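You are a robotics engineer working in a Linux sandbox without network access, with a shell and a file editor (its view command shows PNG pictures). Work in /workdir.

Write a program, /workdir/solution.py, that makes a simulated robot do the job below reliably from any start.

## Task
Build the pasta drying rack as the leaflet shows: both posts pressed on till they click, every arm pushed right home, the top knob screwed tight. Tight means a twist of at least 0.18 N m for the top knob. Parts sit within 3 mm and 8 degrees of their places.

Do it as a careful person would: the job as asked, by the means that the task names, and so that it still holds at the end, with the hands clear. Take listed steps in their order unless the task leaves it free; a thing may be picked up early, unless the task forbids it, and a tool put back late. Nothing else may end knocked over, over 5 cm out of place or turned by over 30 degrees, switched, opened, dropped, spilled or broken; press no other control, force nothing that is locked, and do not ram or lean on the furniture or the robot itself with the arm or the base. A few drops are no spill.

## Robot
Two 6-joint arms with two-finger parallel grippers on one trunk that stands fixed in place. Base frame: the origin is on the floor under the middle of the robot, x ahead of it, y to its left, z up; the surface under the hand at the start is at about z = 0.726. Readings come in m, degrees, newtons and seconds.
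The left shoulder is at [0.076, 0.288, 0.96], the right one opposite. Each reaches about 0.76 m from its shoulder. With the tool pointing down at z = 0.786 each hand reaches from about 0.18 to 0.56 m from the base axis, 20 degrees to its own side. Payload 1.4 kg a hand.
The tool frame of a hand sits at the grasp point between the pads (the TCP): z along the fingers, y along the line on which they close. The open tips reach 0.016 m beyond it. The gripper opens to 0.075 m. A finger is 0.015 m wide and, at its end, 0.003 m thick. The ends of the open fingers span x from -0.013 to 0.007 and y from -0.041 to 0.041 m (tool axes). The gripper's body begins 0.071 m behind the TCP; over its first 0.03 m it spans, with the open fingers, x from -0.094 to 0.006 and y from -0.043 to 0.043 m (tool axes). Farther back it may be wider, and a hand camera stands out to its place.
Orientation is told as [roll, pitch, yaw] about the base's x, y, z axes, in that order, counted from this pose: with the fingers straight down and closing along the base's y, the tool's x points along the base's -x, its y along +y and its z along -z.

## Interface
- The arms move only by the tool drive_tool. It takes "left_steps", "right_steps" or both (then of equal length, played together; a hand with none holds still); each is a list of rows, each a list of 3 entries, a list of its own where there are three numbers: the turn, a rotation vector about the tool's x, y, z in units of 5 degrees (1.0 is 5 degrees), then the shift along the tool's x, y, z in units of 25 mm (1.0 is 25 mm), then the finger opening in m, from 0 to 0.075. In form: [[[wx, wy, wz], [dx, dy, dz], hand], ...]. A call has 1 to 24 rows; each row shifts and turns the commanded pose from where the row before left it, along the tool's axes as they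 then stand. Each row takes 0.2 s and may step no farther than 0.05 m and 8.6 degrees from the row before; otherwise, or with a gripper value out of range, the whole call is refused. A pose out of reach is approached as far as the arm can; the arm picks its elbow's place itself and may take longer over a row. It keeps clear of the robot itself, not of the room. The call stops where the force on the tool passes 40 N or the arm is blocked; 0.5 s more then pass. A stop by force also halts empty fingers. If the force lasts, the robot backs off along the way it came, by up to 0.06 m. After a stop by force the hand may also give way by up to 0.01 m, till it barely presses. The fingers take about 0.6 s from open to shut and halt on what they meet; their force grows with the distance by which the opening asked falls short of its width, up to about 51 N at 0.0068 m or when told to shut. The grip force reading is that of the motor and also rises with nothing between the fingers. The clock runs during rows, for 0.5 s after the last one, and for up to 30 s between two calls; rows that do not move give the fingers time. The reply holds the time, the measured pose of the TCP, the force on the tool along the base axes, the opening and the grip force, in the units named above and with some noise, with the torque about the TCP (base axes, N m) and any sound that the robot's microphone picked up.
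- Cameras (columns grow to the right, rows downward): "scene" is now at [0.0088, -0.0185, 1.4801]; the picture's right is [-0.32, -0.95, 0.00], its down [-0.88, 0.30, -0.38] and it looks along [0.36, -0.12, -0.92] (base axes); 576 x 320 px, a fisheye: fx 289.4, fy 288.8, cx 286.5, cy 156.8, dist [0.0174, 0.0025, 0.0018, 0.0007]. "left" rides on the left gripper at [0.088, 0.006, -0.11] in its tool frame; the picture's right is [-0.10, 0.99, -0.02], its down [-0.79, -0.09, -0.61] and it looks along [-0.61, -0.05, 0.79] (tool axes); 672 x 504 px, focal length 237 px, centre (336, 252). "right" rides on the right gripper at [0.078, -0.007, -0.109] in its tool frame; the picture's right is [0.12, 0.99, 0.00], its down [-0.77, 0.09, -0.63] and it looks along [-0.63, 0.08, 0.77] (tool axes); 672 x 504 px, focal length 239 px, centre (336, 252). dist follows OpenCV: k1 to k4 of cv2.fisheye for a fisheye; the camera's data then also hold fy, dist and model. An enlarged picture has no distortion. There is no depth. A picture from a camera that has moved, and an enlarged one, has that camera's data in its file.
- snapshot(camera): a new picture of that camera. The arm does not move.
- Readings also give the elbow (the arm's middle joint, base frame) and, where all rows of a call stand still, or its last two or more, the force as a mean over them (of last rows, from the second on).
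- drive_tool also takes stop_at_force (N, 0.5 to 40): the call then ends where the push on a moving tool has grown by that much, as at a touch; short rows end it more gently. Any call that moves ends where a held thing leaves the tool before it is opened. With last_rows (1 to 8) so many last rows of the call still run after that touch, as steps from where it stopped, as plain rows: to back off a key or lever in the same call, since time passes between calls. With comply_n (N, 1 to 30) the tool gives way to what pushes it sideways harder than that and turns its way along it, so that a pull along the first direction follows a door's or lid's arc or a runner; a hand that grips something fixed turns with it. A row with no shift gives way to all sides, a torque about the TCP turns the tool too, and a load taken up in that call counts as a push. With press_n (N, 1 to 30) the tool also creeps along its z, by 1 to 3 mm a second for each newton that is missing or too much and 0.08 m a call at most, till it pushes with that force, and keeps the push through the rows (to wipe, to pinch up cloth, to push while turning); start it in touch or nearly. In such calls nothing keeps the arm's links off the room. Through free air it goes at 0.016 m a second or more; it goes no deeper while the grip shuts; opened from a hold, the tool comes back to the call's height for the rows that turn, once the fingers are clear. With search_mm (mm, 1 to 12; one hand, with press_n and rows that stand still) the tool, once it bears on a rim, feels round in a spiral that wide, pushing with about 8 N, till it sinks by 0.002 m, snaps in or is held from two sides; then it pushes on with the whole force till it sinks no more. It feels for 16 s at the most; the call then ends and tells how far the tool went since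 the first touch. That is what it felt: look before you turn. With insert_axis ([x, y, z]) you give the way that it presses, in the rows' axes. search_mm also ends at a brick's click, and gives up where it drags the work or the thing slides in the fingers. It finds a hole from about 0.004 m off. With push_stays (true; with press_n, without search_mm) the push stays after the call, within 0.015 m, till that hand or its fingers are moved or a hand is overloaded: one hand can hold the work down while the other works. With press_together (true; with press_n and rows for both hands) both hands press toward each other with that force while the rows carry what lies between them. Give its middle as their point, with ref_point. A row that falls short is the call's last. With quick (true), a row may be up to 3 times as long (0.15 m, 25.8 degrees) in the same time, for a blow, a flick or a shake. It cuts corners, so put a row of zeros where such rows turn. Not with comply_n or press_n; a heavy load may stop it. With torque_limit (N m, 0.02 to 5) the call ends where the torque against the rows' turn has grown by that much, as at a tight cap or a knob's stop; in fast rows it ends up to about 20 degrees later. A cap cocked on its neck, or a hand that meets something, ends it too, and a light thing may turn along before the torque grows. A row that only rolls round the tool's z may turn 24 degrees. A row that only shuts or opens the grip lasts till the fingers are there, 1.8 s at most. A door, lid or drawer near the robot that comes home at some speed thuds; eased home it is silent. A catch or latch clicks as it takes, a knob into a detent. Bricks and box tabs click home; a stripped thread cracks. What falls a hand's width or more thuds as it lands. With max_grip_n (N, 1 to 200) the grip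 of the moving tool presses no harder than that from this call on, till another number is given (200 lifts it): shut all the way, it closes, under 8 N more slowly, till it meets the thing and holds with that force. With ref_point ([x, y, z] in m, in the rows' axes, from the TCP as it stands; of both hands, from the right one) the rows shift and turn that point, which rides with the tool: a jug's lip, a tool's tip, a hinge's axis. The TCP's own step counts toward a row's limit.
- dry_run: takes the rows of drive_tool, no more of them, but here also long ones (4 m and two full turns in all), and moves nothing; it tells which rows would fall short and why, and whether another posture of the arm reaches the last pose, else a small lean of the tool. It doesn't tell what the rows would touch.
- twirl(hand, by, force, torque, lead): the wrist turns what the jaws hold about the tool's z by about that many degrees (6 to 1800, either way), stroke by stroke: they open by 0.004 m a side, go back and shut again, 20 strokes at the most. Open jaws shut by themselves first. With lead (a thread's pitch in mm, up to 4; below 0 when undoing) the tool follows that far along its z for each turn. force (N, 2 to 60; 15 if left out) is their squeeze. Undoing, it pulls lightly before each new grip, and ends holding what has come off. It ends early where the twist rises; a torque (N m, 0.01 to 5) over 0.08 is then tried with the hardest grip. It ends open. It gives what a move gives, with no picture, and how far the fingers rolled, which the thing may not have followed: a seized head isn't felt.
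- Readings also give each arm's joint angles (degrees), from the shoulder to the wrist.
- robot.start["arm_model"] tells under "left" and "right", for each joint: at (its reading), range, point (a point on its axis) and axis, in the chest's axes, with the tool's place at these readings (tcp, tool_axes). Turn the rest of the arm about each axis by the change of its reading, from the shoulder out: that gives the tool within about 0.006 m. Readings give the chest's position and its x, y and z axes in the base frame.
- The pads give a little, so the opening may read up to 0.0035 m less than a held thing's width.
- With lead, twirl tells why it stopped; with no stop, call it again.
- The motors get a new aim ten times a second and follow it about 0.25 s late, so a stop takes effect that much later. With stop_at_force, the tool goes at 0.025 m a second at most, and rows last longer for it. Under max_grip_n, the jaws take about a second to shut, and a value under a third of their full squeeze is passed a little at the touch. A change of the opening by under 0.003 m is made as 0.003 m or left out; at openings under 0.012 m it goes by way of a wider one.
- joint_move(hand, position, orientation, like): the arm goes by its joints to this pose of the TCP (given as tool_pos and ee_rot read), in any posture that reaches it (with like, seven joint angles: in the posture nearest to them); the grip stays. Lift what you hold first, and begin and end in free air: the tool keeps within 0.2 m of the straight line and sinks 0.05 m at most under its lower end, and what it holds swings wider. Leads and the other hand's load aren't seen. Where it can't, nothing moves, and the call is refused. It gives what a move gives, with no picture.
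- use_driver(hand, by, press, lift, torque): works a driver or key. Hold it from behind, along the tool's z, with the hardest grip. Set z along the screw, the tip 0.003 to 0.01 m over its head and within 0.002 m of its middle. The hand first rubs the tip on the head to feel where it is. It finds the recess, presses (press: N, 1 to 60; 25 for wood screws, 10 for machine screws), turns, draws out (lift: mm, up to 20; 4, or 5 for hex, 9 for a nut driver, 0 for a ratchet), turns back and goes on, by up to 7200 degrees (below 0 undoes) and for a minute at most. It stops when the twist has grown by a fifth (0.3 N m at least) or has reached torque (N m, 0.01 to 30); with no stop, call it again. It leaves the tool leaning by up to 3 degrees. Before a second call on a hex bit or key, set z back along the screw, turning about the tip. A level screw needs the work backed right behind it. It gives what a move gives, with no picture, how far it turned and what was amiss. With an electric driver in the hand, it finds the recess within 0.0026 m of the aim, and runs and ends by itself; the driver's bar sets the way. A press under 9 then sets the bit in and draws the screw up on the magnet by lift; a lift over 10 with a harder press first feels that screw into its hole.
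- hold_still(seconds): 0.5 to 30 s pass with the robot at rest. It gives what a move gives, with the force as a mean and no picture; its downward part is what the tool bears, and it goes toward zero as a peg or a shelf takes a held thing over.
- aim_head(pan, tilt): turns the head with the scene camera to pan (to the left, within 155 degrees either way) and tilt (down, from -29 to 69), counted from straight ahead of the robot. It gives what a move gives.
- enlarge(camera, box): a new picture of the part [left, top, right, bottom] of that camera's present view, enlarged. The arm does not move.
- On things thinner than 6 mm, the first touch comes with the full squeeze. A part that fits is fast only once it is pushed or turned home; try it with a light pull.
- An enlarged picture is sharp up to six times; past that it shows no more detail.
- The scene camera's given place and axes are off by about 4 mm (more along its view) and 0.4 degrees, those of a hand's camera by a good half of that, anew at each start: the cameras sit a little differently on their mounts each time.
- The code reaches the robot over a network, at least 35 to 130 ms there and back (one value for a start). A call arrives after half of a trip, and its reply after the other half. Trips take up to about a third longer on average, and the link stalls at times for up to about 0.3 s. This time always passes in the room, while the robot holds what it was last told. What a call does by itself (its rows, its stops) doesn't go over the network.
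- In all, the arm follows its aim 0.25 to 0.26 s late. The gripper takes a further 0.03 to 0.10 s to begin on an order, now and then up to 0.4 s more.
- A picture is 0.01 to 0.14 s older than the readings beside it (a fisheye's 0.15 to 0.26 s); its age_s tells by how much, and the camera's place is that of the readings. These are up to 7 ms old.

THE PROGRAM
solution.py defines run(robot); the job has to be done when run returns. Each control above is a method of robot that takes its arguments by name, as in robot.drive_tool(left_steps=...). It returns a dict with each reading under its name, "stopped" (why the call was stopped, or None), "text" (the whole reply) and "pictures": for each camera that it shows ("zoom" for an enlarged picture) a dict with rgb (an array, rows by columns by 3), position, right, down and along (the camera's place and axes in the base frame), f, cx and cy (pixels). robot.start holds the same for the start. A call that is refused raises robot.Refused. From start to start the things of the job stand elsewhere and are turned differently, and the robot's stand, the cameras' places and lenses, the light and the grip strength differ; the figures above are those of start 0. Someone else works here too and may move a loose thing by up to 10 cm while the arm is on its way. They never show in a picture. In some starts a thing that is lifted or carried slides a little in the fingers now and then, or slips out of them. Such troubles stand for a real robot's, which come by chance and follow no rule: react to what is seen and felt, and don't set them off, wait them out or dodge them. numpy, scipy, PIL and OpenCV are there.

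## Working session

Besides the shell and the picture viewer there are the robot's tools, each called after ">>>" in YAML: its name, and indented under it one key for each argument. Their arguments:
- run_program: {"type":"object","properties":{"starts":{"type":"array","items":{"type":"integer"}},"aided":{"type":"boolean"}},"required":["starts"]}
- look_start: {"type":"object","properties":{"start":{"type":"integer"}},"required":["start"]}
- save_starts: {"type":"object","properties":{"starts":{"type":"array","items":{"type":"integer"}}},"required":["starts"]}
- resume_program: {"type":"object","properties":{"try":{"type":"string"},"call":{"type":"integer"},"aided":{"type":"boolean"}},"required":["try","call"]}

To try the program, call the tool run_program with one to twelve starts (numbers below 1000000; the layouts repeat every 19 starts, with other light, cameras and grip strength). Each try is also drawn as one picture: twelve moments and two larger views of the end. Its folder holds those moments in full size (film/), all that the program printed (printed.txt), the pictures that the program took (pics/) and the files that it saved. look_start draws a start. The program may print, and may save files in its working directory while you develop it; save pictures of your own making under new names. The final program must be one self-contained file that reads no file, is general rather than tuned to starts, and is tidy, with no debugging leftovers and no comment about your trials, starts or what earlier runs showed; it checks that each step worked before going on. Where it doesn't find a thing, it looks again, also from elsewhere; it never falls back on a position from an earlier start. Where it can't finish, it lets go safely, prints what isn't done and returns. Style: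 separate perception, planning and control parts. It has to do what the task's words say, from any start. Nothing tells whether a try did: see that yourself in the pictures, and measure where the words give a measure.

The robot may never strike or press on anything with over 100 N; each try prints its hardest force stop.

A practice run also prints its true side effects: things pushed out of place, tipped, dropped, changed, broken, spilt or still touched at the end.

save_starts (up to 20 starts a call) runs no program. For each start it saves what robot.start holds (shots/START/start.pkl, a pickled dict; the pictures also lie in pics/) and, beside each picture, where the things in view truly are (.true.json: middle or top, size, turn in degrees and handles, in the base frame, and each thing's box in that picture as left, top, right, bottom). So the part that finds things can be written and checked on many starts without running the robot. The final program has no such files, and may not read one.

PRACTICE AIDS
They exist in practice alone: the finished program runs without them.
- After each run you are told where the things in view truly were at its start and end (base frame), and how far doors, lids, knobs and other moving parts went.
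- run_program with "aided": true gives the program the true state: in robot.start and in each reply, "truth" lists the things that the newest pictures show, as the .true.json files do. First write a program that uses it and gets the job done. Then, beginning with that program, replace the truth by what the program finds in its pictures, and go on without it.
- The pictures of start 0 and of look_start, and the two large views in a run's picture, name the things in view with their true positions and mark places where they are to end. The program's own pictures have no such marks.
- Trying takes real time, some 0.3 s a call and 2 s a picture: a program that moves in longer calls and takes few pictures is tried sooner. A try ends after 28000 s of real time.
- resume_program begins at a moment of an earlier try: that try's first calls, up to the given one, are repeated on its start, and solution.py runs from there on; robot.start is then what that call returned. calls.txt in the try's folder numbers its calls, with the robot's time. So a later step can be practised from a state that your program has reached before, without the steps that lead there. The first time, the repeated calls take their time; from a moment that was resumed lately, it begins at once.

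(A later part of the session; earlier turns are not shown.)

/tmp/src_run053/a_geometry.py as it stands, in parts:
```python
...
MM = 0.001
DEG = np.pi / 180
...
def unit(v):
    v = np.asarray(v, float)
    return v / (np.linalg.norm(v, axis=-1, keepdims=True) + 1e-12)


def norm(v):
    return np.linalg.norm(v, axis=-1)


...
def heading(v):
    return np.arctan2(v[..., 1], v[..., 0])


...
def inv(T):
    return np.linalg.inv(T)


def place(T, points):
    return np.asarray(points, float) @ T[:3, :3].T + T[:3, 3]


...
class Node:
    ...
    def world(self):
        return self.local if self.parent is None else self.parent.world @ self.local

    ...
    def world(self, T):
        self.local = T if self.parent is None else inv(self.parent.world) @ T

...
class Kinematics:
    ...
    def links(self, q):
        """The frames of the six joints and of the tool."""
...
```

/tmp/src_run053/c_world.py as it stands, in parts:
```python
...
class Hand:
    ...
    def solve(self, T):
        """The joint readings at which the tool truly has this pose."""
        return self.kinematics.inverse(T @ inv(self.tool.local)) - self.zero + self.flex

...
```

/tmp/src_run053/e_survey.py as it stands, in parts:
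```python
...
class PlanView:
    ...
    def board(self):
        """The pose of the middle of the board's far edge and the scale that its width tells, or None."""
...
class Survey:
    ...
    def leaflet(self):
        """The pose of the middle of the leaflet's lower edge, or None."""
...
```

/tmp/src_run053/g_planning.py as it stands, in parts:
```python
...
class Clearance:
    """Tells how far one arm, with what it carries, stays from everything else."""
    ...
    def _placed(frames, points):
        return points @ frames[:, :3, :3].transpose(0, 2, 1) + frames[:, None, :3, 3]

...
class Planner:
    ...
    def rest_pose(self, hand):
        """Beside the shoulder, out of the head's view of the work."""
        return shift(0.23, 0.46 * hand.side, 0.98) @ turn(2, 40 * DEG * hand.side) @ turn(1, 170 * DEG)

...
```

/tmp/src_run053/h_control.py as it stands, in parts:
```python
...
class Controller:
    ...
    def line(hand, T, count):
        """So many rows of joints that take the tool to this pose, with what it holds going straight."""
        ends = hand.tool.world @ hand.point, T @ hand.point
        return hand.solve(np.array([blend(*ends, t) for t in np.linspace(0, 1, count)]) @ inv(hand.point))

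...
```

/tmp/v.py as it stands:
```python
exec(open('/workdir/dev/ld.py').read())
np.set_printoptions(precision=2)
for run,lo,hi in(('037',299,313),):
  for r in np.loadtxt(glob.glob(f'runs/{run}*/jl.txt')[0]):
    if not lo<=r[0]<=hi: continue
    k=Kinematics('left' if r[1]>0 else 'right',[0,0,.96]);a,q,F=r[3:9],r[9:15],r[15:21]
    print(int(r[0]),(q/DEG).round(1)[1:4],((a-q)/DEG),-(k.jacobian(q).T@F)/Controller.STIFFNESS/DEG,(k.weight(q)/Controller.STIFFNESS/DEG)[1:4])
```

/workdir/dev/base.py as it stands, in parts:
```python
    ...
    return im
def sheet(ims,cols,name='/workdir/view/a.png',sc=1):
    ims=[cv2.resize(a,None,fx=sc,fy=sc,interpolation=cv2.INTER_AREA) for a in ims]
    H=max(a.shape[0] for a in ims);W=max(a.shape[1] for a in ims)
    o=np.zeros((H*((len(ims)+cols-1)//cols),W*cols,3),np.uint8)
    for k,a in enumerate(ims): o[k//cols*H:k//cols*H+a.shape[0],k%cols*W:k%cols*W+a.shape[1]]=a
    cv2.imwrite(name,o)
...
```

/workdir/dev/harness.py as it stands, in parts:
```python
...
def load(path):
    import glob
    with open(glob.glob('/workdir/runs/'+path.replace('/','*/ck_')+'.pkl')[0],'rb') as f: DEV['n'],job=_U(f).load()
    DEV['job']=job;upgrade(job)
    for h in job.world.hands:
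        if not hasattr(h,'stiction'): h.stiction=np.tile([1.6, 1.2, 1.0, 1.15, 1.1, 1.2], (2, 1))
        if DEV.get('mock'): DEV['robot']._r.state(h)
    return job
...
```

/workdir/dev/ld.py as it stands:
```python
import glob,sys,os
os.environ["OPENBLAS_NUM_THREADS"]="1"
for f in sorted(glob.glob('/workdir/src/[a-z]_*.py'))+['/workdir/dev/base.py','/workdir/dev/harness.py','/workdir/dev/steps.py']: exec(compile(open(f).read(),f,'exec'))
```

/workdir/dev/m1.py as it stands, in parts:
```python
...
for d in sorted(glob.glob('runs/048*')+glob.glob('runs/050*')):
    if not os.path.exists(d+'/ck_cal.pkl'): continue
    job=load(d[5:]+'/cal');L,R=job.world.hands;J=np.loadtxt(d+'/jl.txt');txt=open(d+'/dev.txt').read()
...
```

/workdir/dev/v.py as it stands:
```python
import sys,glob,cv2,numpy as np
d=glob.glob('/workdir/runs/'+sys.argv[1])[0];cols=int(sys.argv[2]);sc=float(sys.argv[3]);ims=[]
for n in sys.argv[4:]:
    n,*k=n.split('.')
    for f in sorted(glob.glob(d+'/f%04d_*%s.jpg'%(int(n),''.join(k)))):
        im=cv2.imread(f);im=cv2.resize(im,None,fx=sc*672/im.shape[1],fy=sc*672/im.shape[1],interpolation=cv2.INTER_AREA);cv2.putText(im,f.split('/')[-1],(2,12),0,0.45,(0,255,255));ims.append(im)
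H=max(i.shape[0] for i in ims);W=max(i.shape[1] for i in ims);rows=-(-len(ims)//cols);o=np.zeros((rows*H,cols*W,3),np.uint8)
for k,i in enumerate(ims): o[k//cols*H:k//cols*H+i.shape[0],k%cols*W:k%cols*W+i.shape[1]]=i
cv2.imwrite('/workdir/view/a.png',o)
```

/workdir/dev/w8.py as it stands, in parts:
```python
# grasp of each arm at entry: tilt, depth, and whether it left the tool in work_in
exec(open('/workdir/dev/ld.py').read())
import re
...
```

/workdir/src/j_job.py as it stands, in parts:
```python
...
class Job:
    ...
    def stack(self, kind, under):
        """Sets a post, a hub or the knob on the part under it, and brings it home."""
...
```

```bash
cd /workdir && cat > dev/q1.py <<'EOF'
exec(open('dev/ld.py').read())
import json
by={}
for r in sorted(glob.glob('runs/0[45]*_start*')):
    n=int(r.split('start')[1]); f=sorted(glob.glob(r+'/film/11_*.png'))
    if f and os.path.exists(r+'/ck_end.pkl') and os.path.exists(r+'/ck_cal.pkl'): by[n%19]=(r,f[0])
ims=[]
for k in range(19):
    if k not in by: ims.append(ims[0]*0); continue
    r,f=by[k]; job=load(r[5:]+'/end'); w=job.world
    d=json.load(open(r+'/pics/000_scene.json'))
    im=cv2.imread(f)[22:378]; s=640/576
    ys=np.arange(0.8,-0.8,-0.004); xs=np.arange(0.6,-0.3,-0.004)
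    P=np.stack([*np.meshgrid(xs,ys,indexing='ij'),np.full((len(xs),len(ys)),-0.006)],-1)
    L=place(inv(w.scene.world)@w.board.world,P.reshape(-1,3)); pl=L[:,:2]/L[:,2:]; th=np.arctan(norm(pl)); D=d['dist']
    td=th*(1+D[0]*th**2+D[1]*th**4+D[2]*th**6+D[3]*th**8)
    px=((unit(pl)*td[:,None]*(d['f'],d['fy'])+(d['cx'],d['cy']))*s).reshape(len(xs),len(ys),2).astype(np.float32)
    o=cv2.remap(im,px,None,cv2.INTER_LINEAR); o=(255*(o/255.)**0.6).astype(np.uint8)
    for y in (0.5,0.6,0.7,-0.6): cv2.line(o,(int((0.8-y)/0.004),200),(int((0.8-y)/0.004),224),(0,255,255),1); cv2.line(o,(int((0.8-y)/0.004),100),(int((0.8-y)/0.004),110),(0,255,255),1)
    for x in (0.3,0.4,0.5): cv2.line(o,(90,int((0.6-x)/0.004)),(110,int((0.6-x)/0.004)),(0,255,255),1)
    cv2.putText(o,str(k),(5,20),0,0.7,(0,255,255),2); ims.append(o)
    # arms' extent
    J=np.loadtxt(r+'/jl.txt'); out=[]
    for h in w.hands:
        q=J[J[:,1]==h.side][:,9:15]; c=Clearance(w,h,0.075); links=h.links(np.r_[q,[h.solve(job.planner.rest_pose(h))]])
        pts=np.concatenate([c._placed(inv(w.board.world)@links[i]@off,sh.corners) for i,off,sh in c.members],1)
        e=(pts[...,1]*h.side).max(1); out+=['%s rest %.2f max %.2f fwd %.2f'%(h.name,e[-1],e[:-1].max(),pts[...,0].max())]
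    print(k,r,w.board.world[:2,3].round(2),'%.0f'%(heading(w.board.world[:3,0])/DEG),'scale %.2f'%(w.kit.mm/MM),*out,'leaflet x %.2f'%(place(inv(w.board.world),w.leaflet.world[:3,3])[0] if w.leaflet else 0))
ims.append(ims[0]*0)
cv2.imwrite('view/a.png',np.vstack([np.hstack(ims[i:i+4]) for i in range(0,20,4)]))
EOF
python dev/q1.py
```

```text
0 runs/053_start228 [ 0.43 -0.01] -13 scale 0.98 left rest 0.51 max 0.52 fwd 0.23 right rest 0.58 max 0.59 fwd 0.22 leaflet x 0.24
1 runs/053_start229 [ 0.38 -0.17] -17 scale 1.00 left rest 0.67 max 0.67 fwd 0.14 right rest 0.41 max 0.42 fwd 0.28 leaflet x 0.26
2 runs/053_start230 [0.35 0.16] 19 scale 1.00 left rest 0.41 max 0.55 fwd 0.30 right rest 0.65 max 0.66 fwd 0.19 leaflet x 0.25
3 runs/051_start212 [ 0.36 -0.09] -15 scale 1.05 left rest 0.60 max 0.61 fwd 0.19 right rest 0.49 max 0.55 fwd 0.26 leaflet x 0.22
4 runs/053_start232 [ 0.32 -0.13] -12 scale 1.00 left rest 0.66 max 0.73 fwd 0.22 right rest 0.44 max 0.44 fwd 0.31 leaflet x 0.26
5 runs/053_start233 [0.42 0.13] 13 scale 1.00 left rest 0.46 max 0.46 fwd 0.30 right rest 0.64 max 0.64 fwd 0.17 leaflet x 0.31
6 runs/051_start215 [ 0.3  -0.07] 2 scale 1.05 left rest 0.64 max 0.64 fwd 0.26 right rest 0.49 max 0.49 fwd 0.29 leaflet x 0.28
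7 runs/053_start235 [ 0.33 -0.05] -0 scale 1.05 left rest 0.61 max 0.61 fwd 0.25 right rest 0.52 max 0.52 fwd 0.22 leaflet x 0.23
8 runs/053_start236 [0.35 0.08] 7 scale 0.99 left rest 0.49 max 0.50 fwd 0.24 right rest 0.62 max 0.63 fwd 0.24 leaflet x 0.24
9 runs/053_start237 [0.49 0.13] 14 scale 1.05 left rest 0.48 max 0.48 fwd 0.26 right rest 0.61 max 0.62 fwd 0.13 leaflet x 0.25
10 runs/051_start219 [ 0.4  -0.05] -1 scale 1.01 left rest 0.61 max 0.61 fwd 0.25 right rest 0.52 max 0.53 fwd 0.23 leaflet x 0.22
11 runs/051_start220 [ 0.39 -0.08] -8 scale 1.03 left rest 0.62 max 0.62 fwd 0.24 right rest 0.50 max 0.56 fwd 0.29 leaflet x 0.31
12 runs/051_start221 [0.37 0.13] 9 scale 1.06 left rest 0.45 max 0.47 fwd 0.26 right rest 0.66 max 0.67 fwd 0.23 leaflet x 0.26
13 runs/053_start241 [0.46 0.07] 0 scale 1.02 left rest 0.49 max 0.50 fwd 0.22 right rest 0.63 max 0.64 fwd 0.22 leaflet x 0.24
14 runs/051_start223 [ 0.41 -0.01] -12 scale 1.03 left rest 0.53 max 0.53 fwd 0.21 right rest 0.58 max 0.58 fwd 0.29 leaflet x 0.21
15 runs/053_start243 [0.38 0.06] 12 scale 1.05 left rest 0.51 max 0.56 fwd 0.28 right rest 0.59 max 0.59 fwd 0.18 leaflet x 0.22
16 runs/053_start244 [0.33 0.05] 0 scale 1.05 left rest 0.52 max 0.53 fwd 0.27 right rest 0.61 max 0.61 fwd 0.22 leaflet x 0.26
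17 runs/051_start226 [0.5  0.02] -6 scale 0.99 left rest 0.52 max 0.52 fwd 0.17 right rest 0.60 max 0.61 fwd 0.20 leaflet x 0.24
18 runs/053_start246 [ 0.43 -0.05] 9 scale 1.04 left rest 0.63 max 0.63 fwd 0.32 right rest 0.48 max 0.49 fwd 0.22 leaflet x 0.25
```

View /workdir/view/a.png

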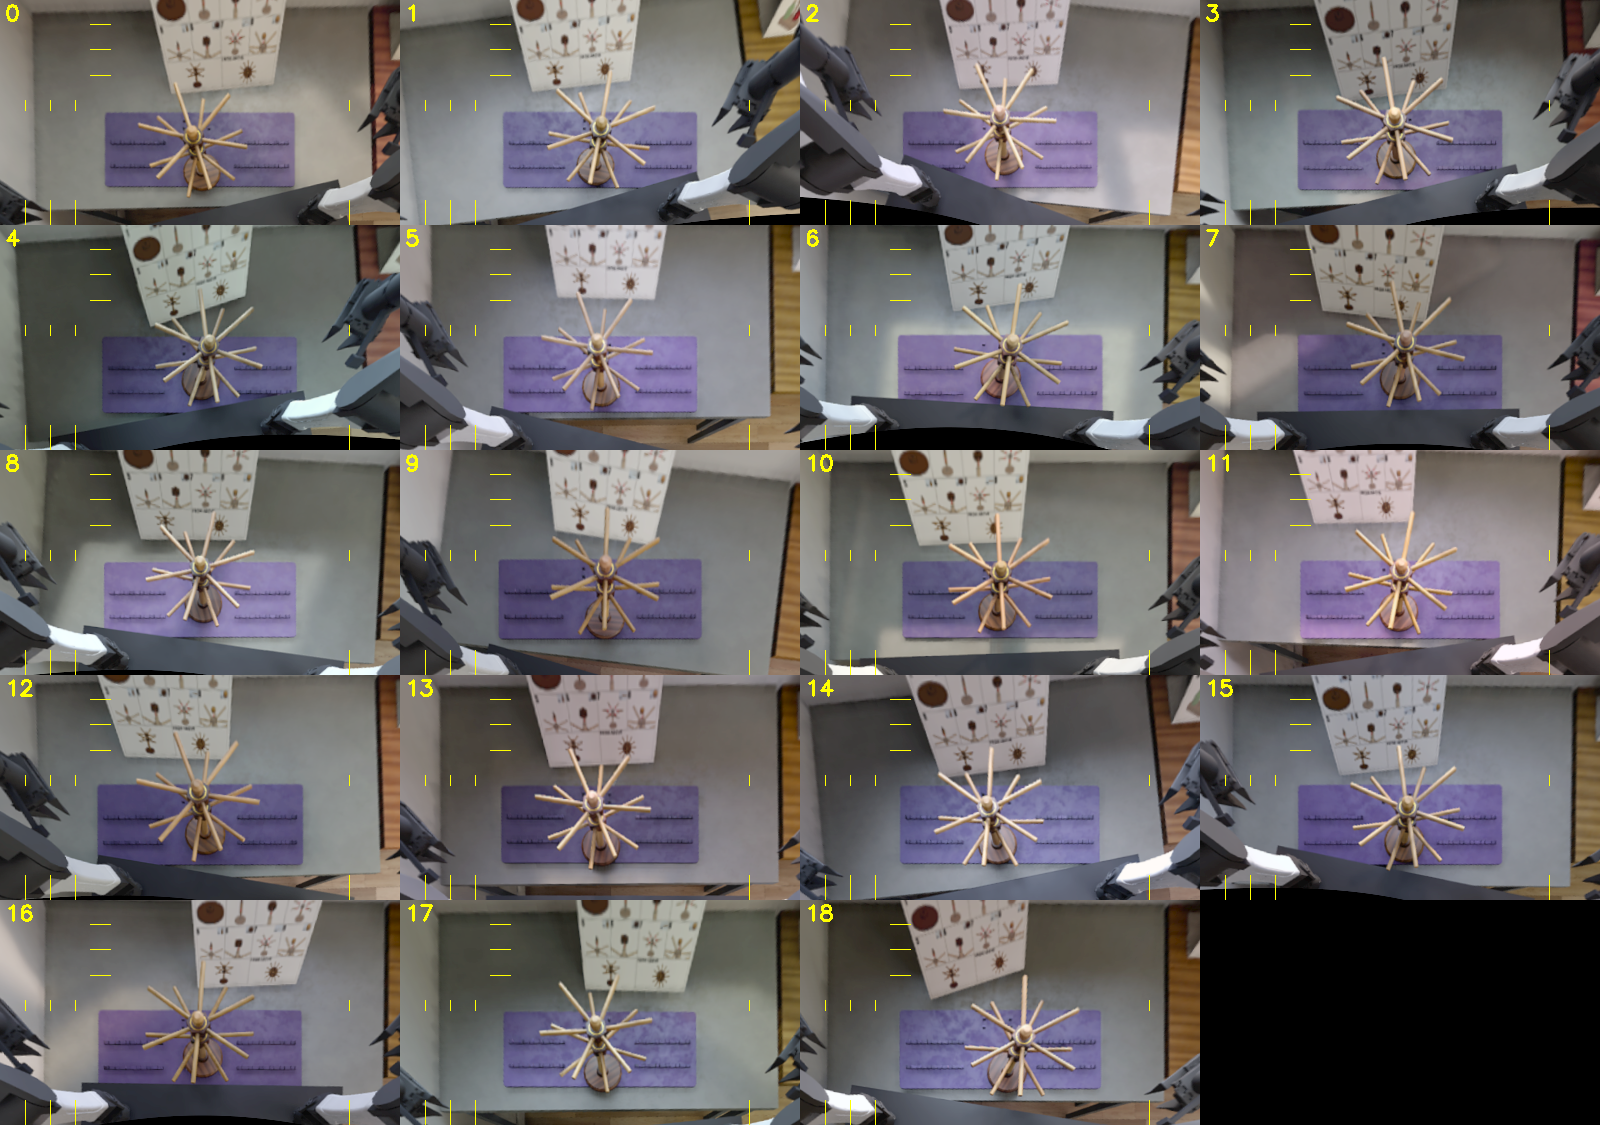

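```bash
cd /workdir && p(){ echo "== $1"; dev/lg 053_start$1 | awk -F'[# ]' "\$2>=$2 && \$2<=$3" | grep -v "find turn" | cut -c1-200; }; p 228 50 160; p 230 50 190; p 230 630 650; p 246 270 288; p 246 1100 1160
```

```text
== 228
#51 calibrated [5, 4] 17.4 scale 0.9775 [0.1 -0.2 0.1 0.4 1.1 0.7] [-0.9 -0.1 0.7 -0. -1.3 0.7] {}
#51 checkpoint cal t=405 cpu=114
#51 hold long post left 2.6 77.3 tilt 120 43 [0.523 -0.028 0.749]
#54 locate long post 0.93(242) 0.75(610) 0.93 [-5.1 2.1 -0.8 -0.5 -0.8 -0.8]
#58 take long post (([-0.2, 0.2, -1.6, -0.2, -0. , -0.1]), 0.0248)
#60 in hand long post 0.86 [0.6 -0.9 -0.6 -0.5 -0.6 0.1]
#64 in hand long post 0.89 [0.1 0.3 0.3 0.4 -0.1 0.9]
#66 look 0.17(248)/0.31(229) 0.92(108)/0.93(191) [2.7 6.3 43.7 1. -0.4 -1.2] doubt 0.55 [360. 0.2 751.4]
#68 in hand long post 0.87 [0.3 0.4 0.3 -0.2 0.1 0.2]
#70 look 0.18(246)/0.34(229) 0.92(107)/0.94(192) [2.6 5.2 44.2 0.9 -0.4 1.7] doubt 0.49 [360. 0.7 751.4]
#70 Trouble: the long post and its seat aren't both seen
#70 checkpoint trouble70 t=465 cpu=117
#83 in hand long post 0.86 [-0.7 -0.6 -0.6 -0.1 0.2 -0.9]
#97 gone foot 0.36 485
#97 recovered {}
#97 hold foot left 1.4 36.4 tilt 180 60 [0.436 0.021 0.751]
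#100 locate foot 0.91(246) 0.89(586) 0.91 [-2.4 0.3 -1. -0.4 -0.2 -0.2]
#103 take foot (([0.1, -0.4, -0.6, 0.1, 0.1, -0.1]), 0.0411)
#105 in hand foot 0.86 [-1.2 1.1 -0.1 -0.4 0.2 -0.1]
#108 in hand foot 0.85 [0.1 -0.2 -0.2 -0. 0.1 -0.3]
#115 locate foot 0.97(246) 0.95(320) 0.97 [-3.3 2.7 -0.1 -0.6 -0.3 -0.3]
#115 hold long post left 3.3 98.4 tilt 120 43 [0.523 -0.026 0.749]
#118 locate long post 0.92(243) 0.93(649) 0.92 [-3.2 2.2 0.9 -0.2 -0.4 -0.2]
#123 take long post (([-3.2, 1.1, 3.5, -0.1, 2.5, -0.4]), 0.0304)
#123 Trouble: the fingers missed the long post
#123 checkpoint trouble123 t=580 cpu=123
#140 recovered {}
#140 hold long post left 3.7 78.8 tilt 120 43 [0.524 -0.026 0.749]
#143 locate long post 0.93(239) 0.94(584) 0.93 [-5.6 1.1 -0.3 0. -0.7 -0.3]
#145 take long post (([-1.7, 0.5, 0.1, -0. , -0.1, -0.2]), 0.0247)
#148 in hand long post 0.84 [0.3 -0.5 -0.8 0.1 -0.3 -0.4]
#153 in hand long post 0.80 [0.4 0.8 0.6 0.2 0.3 0.6]
#155 look 0.90(248)/0.94(232) 0.90(105)/0.89(196) [7. 2.8 41.2 0.4 -0.1 2.7] doubt 0.18 [351.3 8.7 751.3]
== 230
#51 calibrated [6, 6] 39.3 scale 1.0021 [1.7 0.3 0.8 -5.7 -1.5 -2.2] [-1.7 1.2 -0. 0.6 1.3 -7.9] {}
#51 checkpoint cal t=167 cpu=26
#51 hold foot left 1.2 37.1 tilt 180 61 [0.315 0.118 0.745]
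#54 locate foot 0.89(249) 0.90(297) 0.89 [-0.1 1.1 0.7 -0.1 0. -0.1]
#57 take foot (([0.2, -0.1, -0.4, -0.1, -0.1, -0.2]), 0.0416)
#60 in hand foot 0.84 [0.4 1.5 0.1 -0.2 0.3 -0.3]
#63 in hand foot 0.85 [-0.2 0.1 -0. 0.1 -0.2 -0.4]
#71 locate foot 0.92(248) 0.92(298) 0.92 [0.6 0.8 0.7 -0.3 0.2 0. ]
#71 hold long post left 5.6 80.3 tilt 130 44 [0.46 0.184 0.742]
#75 locate long post 0.93(211) 0.92(446) 0.93 [-1.4 -1.7 0.8 -0.6 -0.2 -0.2]
#79 take long post (([-1.1, -0. , -0.2, -0.1, 0.1, -0.1]), 0.0275)
#82 in hand long post 0.76 [-4.5 6.3 0.2 3.2 2.1 -2. ]
#87 in hand long post 0.74 [0.3 -0. 0. 0. 0.1 2.1]
#89 look 0.35(249)/0.37(228) 0.95(101)/0.90(151) [3.7 -0.6 38.1 0.3 -0.2 4.8] doubt 0.27 [336.8 136.9 744.5]
#91 in hand long post 0.74 [-0. 0.1 0. 0.1 0. 0.6]
#93 look 0.38(250)/0.37(229) 0.94(97)/0.89(152) [3.5 -0.8 38. 0.2 -0.1 0.8] doubt 0.27 [336.4 136.7 744.5]
#93 Trouble: the long post and its seat aren't both seen
#93 checkpoint trouble93 t=280 cpu=36
#106 in hand long post 0.75 [-0. -0.4 -0.3 -0.4 -0.2 -1.8]
#120 gone foot 0.55 532
#120 gone arm 0.27 94
#120 gone arm 0.26 87
#120 gone arm 0.34 119
#120 gone hub 0.54 464
#120 recovered {}
#120 hold long post left 4.7 100.3 tilt 130 44 [0.46 0.515 0.733]
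#123 locate long post 0.94(230) 0.92(470) 0.94 [0.2 0.4 2.1 -0.2 0.3 0.2]
#126 take long post (([0.7, -0.3, -0.4, -0.2, -0.2, 0.1]), 0.0252)
#128 in hand long post 0.89 [-0.8 0.6 -1. 0. -0.3 0.5]
#133 in hand long post 0.86 [-0.2 0.5 0.5 0.5 0.3 2.4]
#135 look 0.88(247)/0.92(228) 0.97(93)/0.96(201) [0.6 0.5 40. 1.1 0.5 23.9] doubt 0.20 [322.5 136.6 744.6]
#135 Trouble: the left hand can't reach along its line
#135 checkpoint trouble135 t=390 cpu=44
#147 in hand long post 0.89 [-0.3 0.4 0.1 -0. -0. -0.2]
#160 recovered {}
#160 hold long post left 8.2 99.0 tilt 110 35 [0.461 0.514 0.733]
#163 locate long post 0.96(236) 0.95(501) 0.96 [0. 1.6 -0.9 -0.7 -0.3 -0. ]
#166 take long post (([1.2, -0.6, -0.1, -0.1, -0. , 0.2]), 0.025)
#168 in hand long post 0.90 [-1.2 0.4 0.4 0.2 -0.1 1.2]
#172 in hand long post 0.85 [0.2 0.6 0.4 0.7 -0. 2.1]
#174 look 0.85(102)/0.92(231) 0.91(89)/0.91(216) [3.7 -0.3 39.2 0.1 -0.2 1.7] doubt 0.19 [322.5 136.6 744.6]
#182 look 0.88(206)/0.91(221) 0.90(105)/0.91(211) [-0.8 0.3 17.6 0.3 0.2 0.1] doubt 0.16 [322.6 136.6 744.6]
#185 look 0.88(201)/0.88(222) 0.88(111)/0.91(211) [0.2 0. 16.8 0.3 -0.6 -0.5] doubt 0.17 [322.5 136.6 744.6]
#186 creep [1.5 0.1 15.4 0.3 -0.2 -0.2]
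#187 creep [-0.1 -0. 13.1 0.2 0.2 -0.2]
#188 creep [-0.1 0.1 10.7 0.3 0. -0.5]
#189 lean 0 True [-0.1 0.2 7.5 0.1 -0.1 -0.1] [0.56 0.18 2.28]
#190 lean 0 True [-0.3 -0.1 7.4 0.1 -0.1 -0.2] [-0.8 -0.58 -0.37]
== 230
#630 take arm (([-0.3, -1.2, 0.3, -0.1, -0.2, 0. ]), 0.0101) (([-0.2, -0.3, -0.3, -0.2, -0.3, 0.1]), 0.0101)
#633 in hand arm 0.94 [0.6 -2.3 -11.9 -0.5 -2.4 -1. ]
#634 in hand arm 0.95 [-1.6 -0.1 1.2 0. 0.3 -0.1]
#638 in hand arm 0.83 [-8.7 1.2 8.6 0.8 4.2 -0.1]
#642 in hand arm 0.93 [-0. -0.2 0.6 -0.2 -0.1 0. ]
#644 look 0.77(862)/0.88(1080) 0.31(39)/0.81(68) [-7.3 7.7 48.5 1.4 2.7 0.3] doubt 0.60 [333.8 136.3 743.9]
#646 in hand arm 0.84 [1.9 -0.3 -0.4 -0.2 -1.2 0. ]
#648 look 0.77(861)/0.88(1080) 0.30(32)/0.76(65) [-5.5 6.8 47.8 0.8 1.7 0.3] doubt 0.69 [333.7 136.3 743.9]
#648 Trouble: the arm and its seat aren't both seen
#648 checkpoint trouble648 t=1871 cpu=78
== 246
#271 look 0.85(124)/0.94(542) 0.57(54)/0.76(26) [0.1 0.8 18.7 0. 0.5 -0. ] doubt 0.25 [350.3 -57.8 750.6]
#275 look 0.83(127)/0.94(542) 0.57(51)/0.78(25) [0.3 -0.1 17.8 -0. 0.2 0.1] doubt 0.25 [350.7 -57.7 750.6]
#276 creep [-0.3 0.1 15. -0.1 0.8 -0. ]
#277 creep [0.6 -0.2 13.2 0.4 -0.2 0.7]
#278 lean 0.0 True [1.2 -0.4 11.8 0.2 -0.2 0.3] [-4.36 -1.54 -2.83]
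#279 lean 0.75 True [0.4 -1.6 9.2 -0.1 0. -0. ] [-3.82 -3. -2.87]
#280 lean 0 True [1. -0.1 10.5 0.1 -0.1 0.1] [-3.88 -2.46 -2.42]
#282 look 0.82(122)/0.95(541) 0.45(36)/0.87(10) [0.6 -0.6 10.1 -0.1 -0. 0.1] doubt 0.74 [350.7 -57.9 750.6]
#284 in hand arm 0.70 [0.3 -0.2 0. -0. -0.2 -0.1]
#286 look 0.83(125)/0.95(541) 0.50(42)/0.92(11) [0.9 -0.6 10.6 -0.2 -0.3 0. ] doubt 1.47 [350.7 -57.9 750.7]
#286 Trouble: the arm and its seat aren't both seen
#286 checkpoint trouble286 t=939 cpu=135
== 246
#1100 creep [2.4 -0.2 14.7 -0. 1. 0. ]
#1101 creep [0.6 -0.2 12.9 0.2 1.5 0.1]
#1102 lean 0.0 True [-0.6 0.6 10.3 0.1 0.3 -0.2] [-5.12 6.06 -3.45]
#1103 lean 0 True [-0.6 -0. 10.7 0. 0.1 -0.3] [-5.81 6.18 -3.19]
#1105 look 0.93(248)/0.88(1042) 0.86(31)/0.03(4) [-0.3 -0.5 10.9 -0.1 0.2 -0.2] doubt 0.65 [353.5 -86.4 752.1]
#1107 look 0.91(352)/0.90(1237) 0.88(93)/0.58(60) [-4.4 -0.7 18. -4.8 1.9 -0.3] doubt 0.27 [353.3 -86.5 752.1]
#1113 look 0.88(405)/0.90(1262) 0.89(91)/0.56(54) [0.5 -0.3 17.5 -0.2 0. 0.1] doubt 0.25 [353.6 -86.4 752.1]
#1114 creep [0.3 0.7 15.3 0.2 -0.1 0.1]
#1115 creep [0.8 -0.2 12.7 -0.3 0.4 -0.2]
#1116 lean 0.0 True [0.3 -0.4 9.4 -0.3 0.1 0.1] [2.21 -1.36 -0.15]
#1117 lean 0 True [0.4 -0.3 9.3 -0.1 -0.1 0.1] [3.06 -1.28 1.48]
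#1119 look 0.88(402)/0.90(1218) 0.95(77)/0.56(39) [0.5 -0.5 9.7 -0.2 0. 0.1] doubt 0.52 [353.4 -86.4 752.1]
#1120 lean 3.5999999999999996 True [-0.2 3.5 1.5 0.9 0.7 0. ] [-0.6 -0.8 5.8 -0.5 0.2 0.4] [-5.06 7.93 -4.19] [-2.77 -4.51 -1.73]
#1121 lean 7.800000000000001 True [-0.2 4.1 2. 0.5 -0.5 0.5] [-0.7 0.5 4. -0.3 0. 0.6] [-3.41 13.69 -3.18] [-4.16 -10.47 0.21]
#1122 lean 12 True [-0.4 2.3 1.5 0.7 -0.4 10. ] [-0. 0.6 -0.8 -0.7 0.3 10.3] [-5.23 16.57 -3.54] [1.74 -11.54 2.68]
#1123 lean 12 True [1.5 6.9 0. 1.2 -1. -9.1] [-0.1 0. -3.3 -0.5 0.2 -9.1] [7.5 7.38 4.77] [-7.18 -9.21 -3.15]
#1124 lean 13 True [0.6 1.1 0.9 0.9 -0.8 9.6] [-1. 0.2 -4.2 -0.2 0.2 10.2] [-4.52 18.02 -3.17] [0.13 -13.83 4.56]
#1125 lean 13 True [2.5 6.1 0.5 1.1 -1. -9.4] [-0.9 -0.1 -5. -0.6 0.5 -9.1] [8.2 8.21 4.57] [-7.66 -9.44 -3.08]
#1126 lean 11.200000000000001 True [2.5 2.5 1.8 0.7 -0.6 -0.1] [-0.7 -0.6 -5.6 0. 0.1 -0.6] [-4.05 14.86 -3.38] [1.49 -11.96 3.98]
#1127 lean 5.6000000000000005 True [2.3 1.2 1.7 0.4 -0.3 -0. ] [-1. -1.2 -6. -0.1 0.2 -0.2] [-5.02 9.87 -5.54] [1.81 -5.65 2.94]
#1128 lean 0 True [2.2 -1. 2.8 -0.2 -0.2 -0.2] [-1.2 -0.5 -5.7 0. 0.2 -0.2] [-2.7 2.38 -3.67] [0.25 -0.96 1.29]
#1129 drive_tool {'heard': 'thud'}
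#1133 rack 0.89(1577)/0.82(1785)/0.84(1585) [353.2 -80.9 751.9] lon0.7 arm0.3 arm0.0 arm-0.8(0.27,0.21,36) arm0.2 arm0.1 arm0.0 arm0.7 arm0.4 arm0.2 arm0.3 arm0.4(0.45,0.40,25) hub0.5 hub0.1
#1133 Trouble: the rack isn't as it was
#1133 checkpoint trouble1133 t=3499 cpu=252
#1155 gone arm 0.16 192
#1155 recovered {}
#1155 face 2.8627370248607504 [0.6 19.753 -0. ]
#1155 hold arm left 2.6 101.5 tilt 220 29 [0.502 -0.044 0.746]
#1158 locate arm 0.81(117) 0.88(369) 0.48 [3.2 0. -2.5 -0.1 0.7 -0.3]
#1159 locate arm 0.98(116)/0.99(67) 0.92(368)/0.85(1247) 0.98 [2.9 0.1 -1.9 -0.1 0.7 -0.3]
```

```bash
cd /workdir && python dev/v.py 053_start232 2 1.0 845 1017
```

```text
(no output)
```

View /workdir/view/a.png

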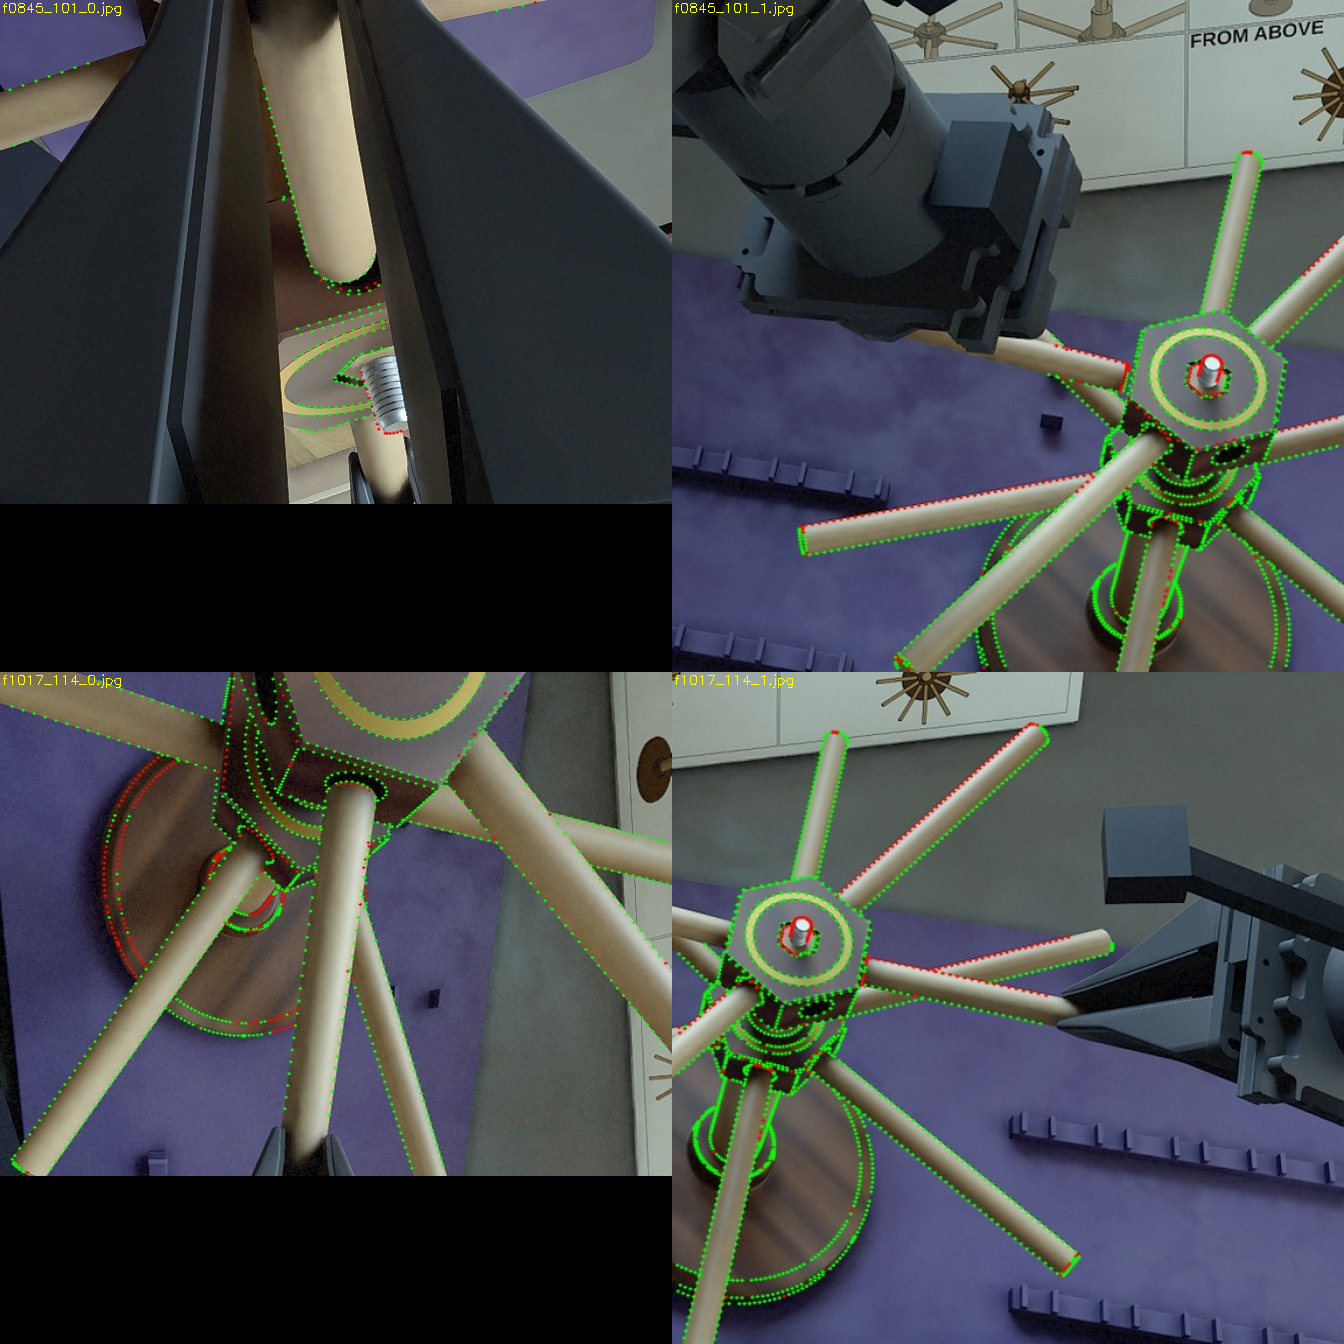

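```bash
cd /workdir && sed -n 73,244p src/d_vision.py
```

```text
    def strength(self, before, after, inside):
        """How much a step of colour looks like this body's edge, from 0 to 1."""
        step = np.square(after - before).sum(-1)
        value = 0.6 * step / (step + 0.035 ** 2) + 0.4 * step / (step + 0.2 ** 2)
        if self.body.shape.pale:
            value = value * np.clip((inside[..., 1] - 0.02) / 0.15, 0.15, 1)
        return value

    def shift_scores(self, shifts, stride):
        """The summed edge strength under the samples for each shift of them all in the picture."""
        blur = 1.0 if stride < 2 else 2.0 if stride < 4 else 3.5
        some = slice(None, None, 1 + len(self) // 130)
        at, normal = self.pixels[some, None] + shifts, self.normal[some, None] * 1.5 * blur
        before, after = (tone(self.picture.sample(blur, at + k * normal)) for k in (-1, 1))
        return self.weight[some] @ self.strength(before, after, before) * some.step

    def search(self, reach, offset=(0, 0)):
        """Finds the strongest few edges along each sample's normal, within reach pixels."""
        blur = 1.0 if reach < 9 else 1.5
        steps = np.arange(-int(reach) - 4, int(reach) + 5)
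        self.anchor = self.pixels + offset
        line = self.anchor[:, None] + self.normal[:, None] * steps[:, None]
        side = self.normal[:, None, ::-1] * (1, -1) * min(2.0, 0.5 * self.per_mm)
        rgb = sum(self.picture.sample(blur, line + k * side) for k in (-1, 0, 1)) / 3
        colour = tone(rgb)
        inside = rgb[:, (-5 < steps) & (steps < -1)].mean((1, 2))
        self.lit = np.clip(np.minimum((245 - inside) / 20, (inside - 15) / 25 if self.body.shape.pale else 1), 0.15, 1)
        slope, wide = norm(colour[:, 4:-2] - colour[:, 2:-4]), norm(colour[:, 8:] - colour[:, :-8]) / 4
        value = self.strength(colour[:, 2:-6], colour[:, 6:-2], colour[:, 1:-7])
        value *= (slope[:, 1:-1] >= slope[:, :-2]) & (slope[:, 1:-1] > slope[:, 2:]) & self.picture.shows(line[:, 4:-4])
        value *= np.clip(2 * (slope[:, 1:-1] / (wide + 1e-6) - 1), 0.1, 1)
        step = rgb[:, 6:-2] - rgb[:, 2:-6]
        bulge = rgb[:, 3:-5] + rgb[:, 4:-4] + rgb[:, 5:-3] - 1.5 * (rgb[:, 6:-2] + rgb[:, 2:-6])
        exact = steps[4:-4] - np.clip(1.5 * (bulge * step).sum(-1) / (np.square(step).sum(-1) + 1e-6), -1.2, 1.2)
        best = np.argsort(-value, 1)[:, :4]
        self.values = np.take_along_axis(value, best, 1)
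        self.offsets = np.where(self.values > 0, np.take_along_axis(exact, best, 1), 0)

    def match(self, tolerance, at=None):
        """For each sample: how far off the likeliest edge lies, in pixels, and how far it is to be trusted."""
        now = ((self.project() - self.anchor) * self.normal).sum(1, keepdims=True)
        trust = self.values / (1 + ((self.offsets - (now if at is None else at)) / tolerance) ** 2) ** 2
        pick = trust.argmax(1)[:, None]
        return np.take_along_axis(self.offsets - now, pick, 1)[:, 0], np.take_along_axis(trust, pick, 1)[:, 0]

    def jacobian(self, free):
        """How the samples move along their normals when the free nodes are nudged."""
        camera, points = self.picture.camera.world, place(self.body.world, self.points)
        local = place(inv(camera), points)
        slope = np.c_[self.normal, -(self.normal * local[:, :2]).sum(1) / local[:, 2]]
        slope = (slope * self.picture.f / local[:, 2:]) @ camera[:3, :3].T
        J = np.zeros((len(self), 6 * len(free)))
        for i, node in enumerate(free):
            sign = (node in self.body.chain()) - (node in self.picture.camera.chain())
            if sign:
                T = node.world
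                J[:, 6 * i:6 * i + 6] = sign * np.c_[slope @ T[:3, :3], np.cross(points - T[:3, 3], slope) @ T[:3, :3]]
        return J


class Fit:
    """Moves the free nodes until the bodies' edges lie on the edges in the pictures.

    free gives each such node the covariance of its present pose.
    """

    def __init__(self, pictures, bodies, free, blockers=()):
        self.pictures, self.bodies = pictures, bodies
        self.blockers = list(dict.fromkeys([*bodies, *blockers]))
        nodes = [n for end in [*bodies, *(p.camera for p in pictures)] for n in end.chain()]
        self.free = [n for n in free if n in nodes]
        self.priors = [n.local for n in self.free]
        self.covariance = block_diag(*(free[n] + 1e-12 * np.eye(6) for n in self.free))
        self.stiffness = self.information = inv(self.covariance)
        self.traces = []

    def _trace(self):
        traces = (Trace(p, b, self.blockers) for p in self.pictures for b in self.bodies)
        self.traces = [t for t in traces if len(t) > 3]

    def _mover(self, trace):
        """The nearest free node that can move this body in its picture by much."""
        body, camera = trace.body.chain(), trace.picture.camera.chain()
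        loose = [n for n, variances in zip(self.free, np.diag(self.covariance).reshape(-1, 6)) if variances[:3].sum() > (0.4 * MM) ** 2]
        return next((n for n in body + camera if n in loose and (n in body) != (n in camera)), None)

    def _capture(self):
        """Slides each group of bodies over each picture, as far as the priors allow, to where it fits best."""
        groups = {}
        for trace in self.traces:
            groups.setdefault((trace.picture, self._mover(trace)), []).append(trace)
        for traces in groups.values():
            J = np.vstack([t.jacobian(self.free) for t in traces])
            sigma = np.sqrt(np.percentile((J @ self.covariance * J).sum(1), 80)) + 0.5
            stride = float(np.clip(0.9 * traces[0].per_mm, max(1.5, sigma / 8), max(6, sigma / 8)))
            axis = np.arange(-np.ceil(2.5 * sigma / stride), np.ceil(2.5 * sigma / stride) + 1) * stride
            shifts = np.stack(np.meshgrid(axis, axis), -1).reshape(-1, 2)
            shifts = shifts[norm(shifts) <= axis[-1]]
            score = sum(t.shift_scores(shifts, stride) for t in traces) / sum(t.weight.sum() for t in traces)
            best = shifts[np.argmax(score - 0.012 * np.square(norm(shifts) / sigma))]
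            for trace in traces:
                trace.search(np.clip(4 * trace.per_mm, 5, 24), best)

    def strain(self):
        return np.concatenate([gap(inv(prior) @ n.local) for prior, n in zip(self.priors, self.free)])

    def _step(self, tolerance_mm, at=None):
        self.information = self.stiffness.copy()
        pull = -self.stiffness @ self.strain()
        for trace in self.traces:
            tolerance = np.hypot(tolerance_mm * trace.per_mm, 1.2)
            miss, trust = trace.match(tolerance, at)
            J = trace.jacobian(self.free)
            weighted = J.T * (trust * trace.weight / tolerance ** 2)
            self.information += weighted @ J
            pull += weighted @ miss
        for node, step in zip(self.free, np.linalg.solve(self.information, pull).reshape(-1, 6)):
            node.local = node.local @ nudge(step)

    def run(self, capture=True, tolerances=(1.5, 0.7, 0.3)):
        if capture:
            self._trace()
            self._capture()
            for at in (0, None, None):
                self._step(2.5, at)
        for tolerance in tolerances:
            self._trace()
            for trace in self.traces:
                trace.search(np.clip(2.5 * tolerance * trace.per_mm, 3, 20))
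            for _ in range(4):
                self._step(tolerance)
        return self

    def undo(self):
        for node, prior in zip(self.free, self.priors):
            node.local = prior

    def support(self, bodies=None, picture=None, tolerance=0.5, rims=False):
        """The share of the expected edges (or only of those round the axis) that was found, and how many were expected."""
        found = total = 0.0
        for trace in self.traces:
            if (bodies is None or trace.body in bodies) and picture in (None, trace.picture):
                trust = trace.match(tolerance * np.hypot(trace.per_mm, 4.0))[1]
                weight = trace.weight * trace.lit * (trace.rim | (not rims))
                found += np.minimum(trust / 0.5, 1) @ weight
                total += weight.sum()
        return found / max(total, 1), total

    def certainty(self, body, tolerance=0.5):
        """The body's support, but less where only its sides were found and not its ends."""
        ends, count = self.support([body], None, tolerance, True)
        return min(self.support([body], None, tolerance)[0], ends + 0.2 + (count < 6))

    def gauges(self, body):
        """Whether enough of a body's ends was found to tell where it is along its axis."""
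        ends, count = self.support([body], rims=True)
        return ends > 0.5 and count >= 6

    def denies(self, body, least):
        """Whether enough of a body should show to tell that it isn't there."""
        return self.certainty(body) < least and self.support([body])[1] > 12

    def doubt(self, a, b, point):
        """The largest standard deviation of a point of body a as seen from body b."""
        J = np.zeros((3, 6 * len(self.free)))
        for i, node in enumerate(self.free):
            T, sign = node.world, (node in a.chain()) - (b is not None and node in b.chain())
            J[:, 6 * i:6 * i + 6] = sign * np.c_[T[:3, :3], np.cross(T[:3, :3].T, point - T[:3, 3]).T]
        return np.sqrt(np.linalg.eigvalsh(J @ np.linalg.solve(self.information, J.T))[-1])
```

```bash
cd /workdir && python dev/v.py 053_start246 2 1.0 282 286 && cp view/a.png view/b.png && python dev/v.py 053_start230 3 0.8 75 82 89 644; cat dev/v.py; sed -n 1,60p src/e_survey.py
```

```text
import sys,glob,cv2,numpy as np
d=glob.glob('/workdir/runs/'+sys.argv[1])[0];cols=int(sys.argv[2]);sc=float(sys.argv[3]);ims=[]
for n in sys.argv[4:]:
    n,*k=n.split('.')
    for f in sorted(glob.glob(d+'/f%04d_*%s.jpg'%(int(n),''.join(k)))):
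        im=cv2.imread(f);im=cv2.resize(im,None,fx=sc*672/im.shape[1],fy=sc*672/im.shape[1],interpolation=cv2.INTER_AREA);cv2.putText(im,f.split('/')[-1],(2,12),0,0.45,(0,255,255));ims.append(im)
H=max(i.shape[0] for i in ims);W=max(i.shape[1] for i in ims);rows=-(-len(ims)//cols);o=np.zeros((rows*H,cols*W,3),np.uint8)
for k,i in enumerate(ims): o[k//cols*H:k//cols*H+i.shape[0],k%cols*W:k%cols*W+i.shape[1]]=i
cv2.imwrite('/workdir/view/a.png',o)
# ======================================================================================
# Perception: finding the parts on the table
# ======================================================================================


class PlanView:
    """Pictures laid onto a level plane, with maps of brightness and colour relative to the table's; the board's purple is 1."""

    STEP = 2 * MM

    def __init__(self, pictures, z):
        x, y = np.meshgrid(np.arange(0.1, 0.95, self.STEP), np.arange(-0.7, 0.7, self.STEP), indexing="ij")
        self.grid, self.eye = np.stack([x, y, np.full_like(x, z)], -1), pictures[0].camera.world[:3, 3]
        colour, total = 0, 1e-9
        for picture in pictures:
            pixels = picture.project(self.grid)
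            weight = np.minimum(pixels, picture.size - 1 - pixels).min(-1, keepdims=True).clip(0) ** 2
            colour, total = colour + weight * tone(picture.sample(1.0, pixels)), total + weight
        seen = total[..., 0] > 0.1
        colour = np.float32((colour / total - np.median((colour / total)[seen], 0)) * seen[..., None])
        self.light, self.warm, purple = colour[..., 0], colour[..., 1], -colour[..., 1] / 2 - colour[..., 2]
        self.purple = purple / max(np.percentile(purple[seen], 95), 0.25)

    def _blur(self, image, metres):
        return cv2.GaussianBlur(image, (0, 0), metres / self.STEP)

    def _peaks(self, score, least, apart):
        size = 2 * int(apart / self.STEP) + 1
        rows, columns = np.nonzero((score >= cv2.dilate(score, np.ones((size, size)))) & (score > least))
        order = np.argsort(-score[rows, columns])
        return list(zip(rows[order], columns[order]))

    def spots(self, image, radius, least):
        """Points where a round patch stands out from its surroundings, the clearest first."""
        score = self._blur(image, 0.5 * radius) - self._blur(image, 1.3 * radius)
        return [self.grid[at] for at in self._peaks(score, least, 1.5 * radius)]

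    def holes(self, radius):
        """Points that are darker than a whole ring round them, the clearest first."""
        size = round(radius / self.STEP)
        ring = cv2.circle(np.zeros((2 * size + 1,) * 2, np.uint8), (size, size), size, 1)
        return [self.grid[at] for at in self._peaks(cv2.erode(self.light, ring) - self._blur(self.light, 2.5 * MM), 0.1, radius)]

    def bars(self, image, length, width, least, headings=np.arange(0, 180, 3) * DEG):
        """Middles and headings of bars that stand out from both their sides, the clearest first."""
        rows, columns = image.shape
        side = int(np.hypot(rows, columns))
        a, b, band = (2 * int(size / self.STEP / 2) + 1 for size in (length, width, 6 * MM))
        best, way = np.zeros_like(image), np.zeros_like(image)
        for angle in headings:
            M = cv2.getRotationMatrix2D((columns / 2, rows / 2), 90 - angle / DEG, 1)
            M[:, 2] += (side - columns) / 2, (side - rows) / 2
            turned = cv2.warpAffine(image, M, (side, side))
            flanks = [np.roll(cv2.blur(turned, (a, band)), k * (b // 2 + band), 0) for k in (-1, 1)]
            score = cv2.blur(turned, (a, b)) - np.maximum(*flanks)
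            score = cv2.warpAffine(score, M, (columns, rows), flags=cv2.WARP_INVERSE_MAP | cv2.INTER_LINEAR)
            way[score > best] = angle
            best = np.maximum(best, score)
        return [(self.grid[at], float(way[at])) for at in self._peaks(best, least, 6 * MM)]
```

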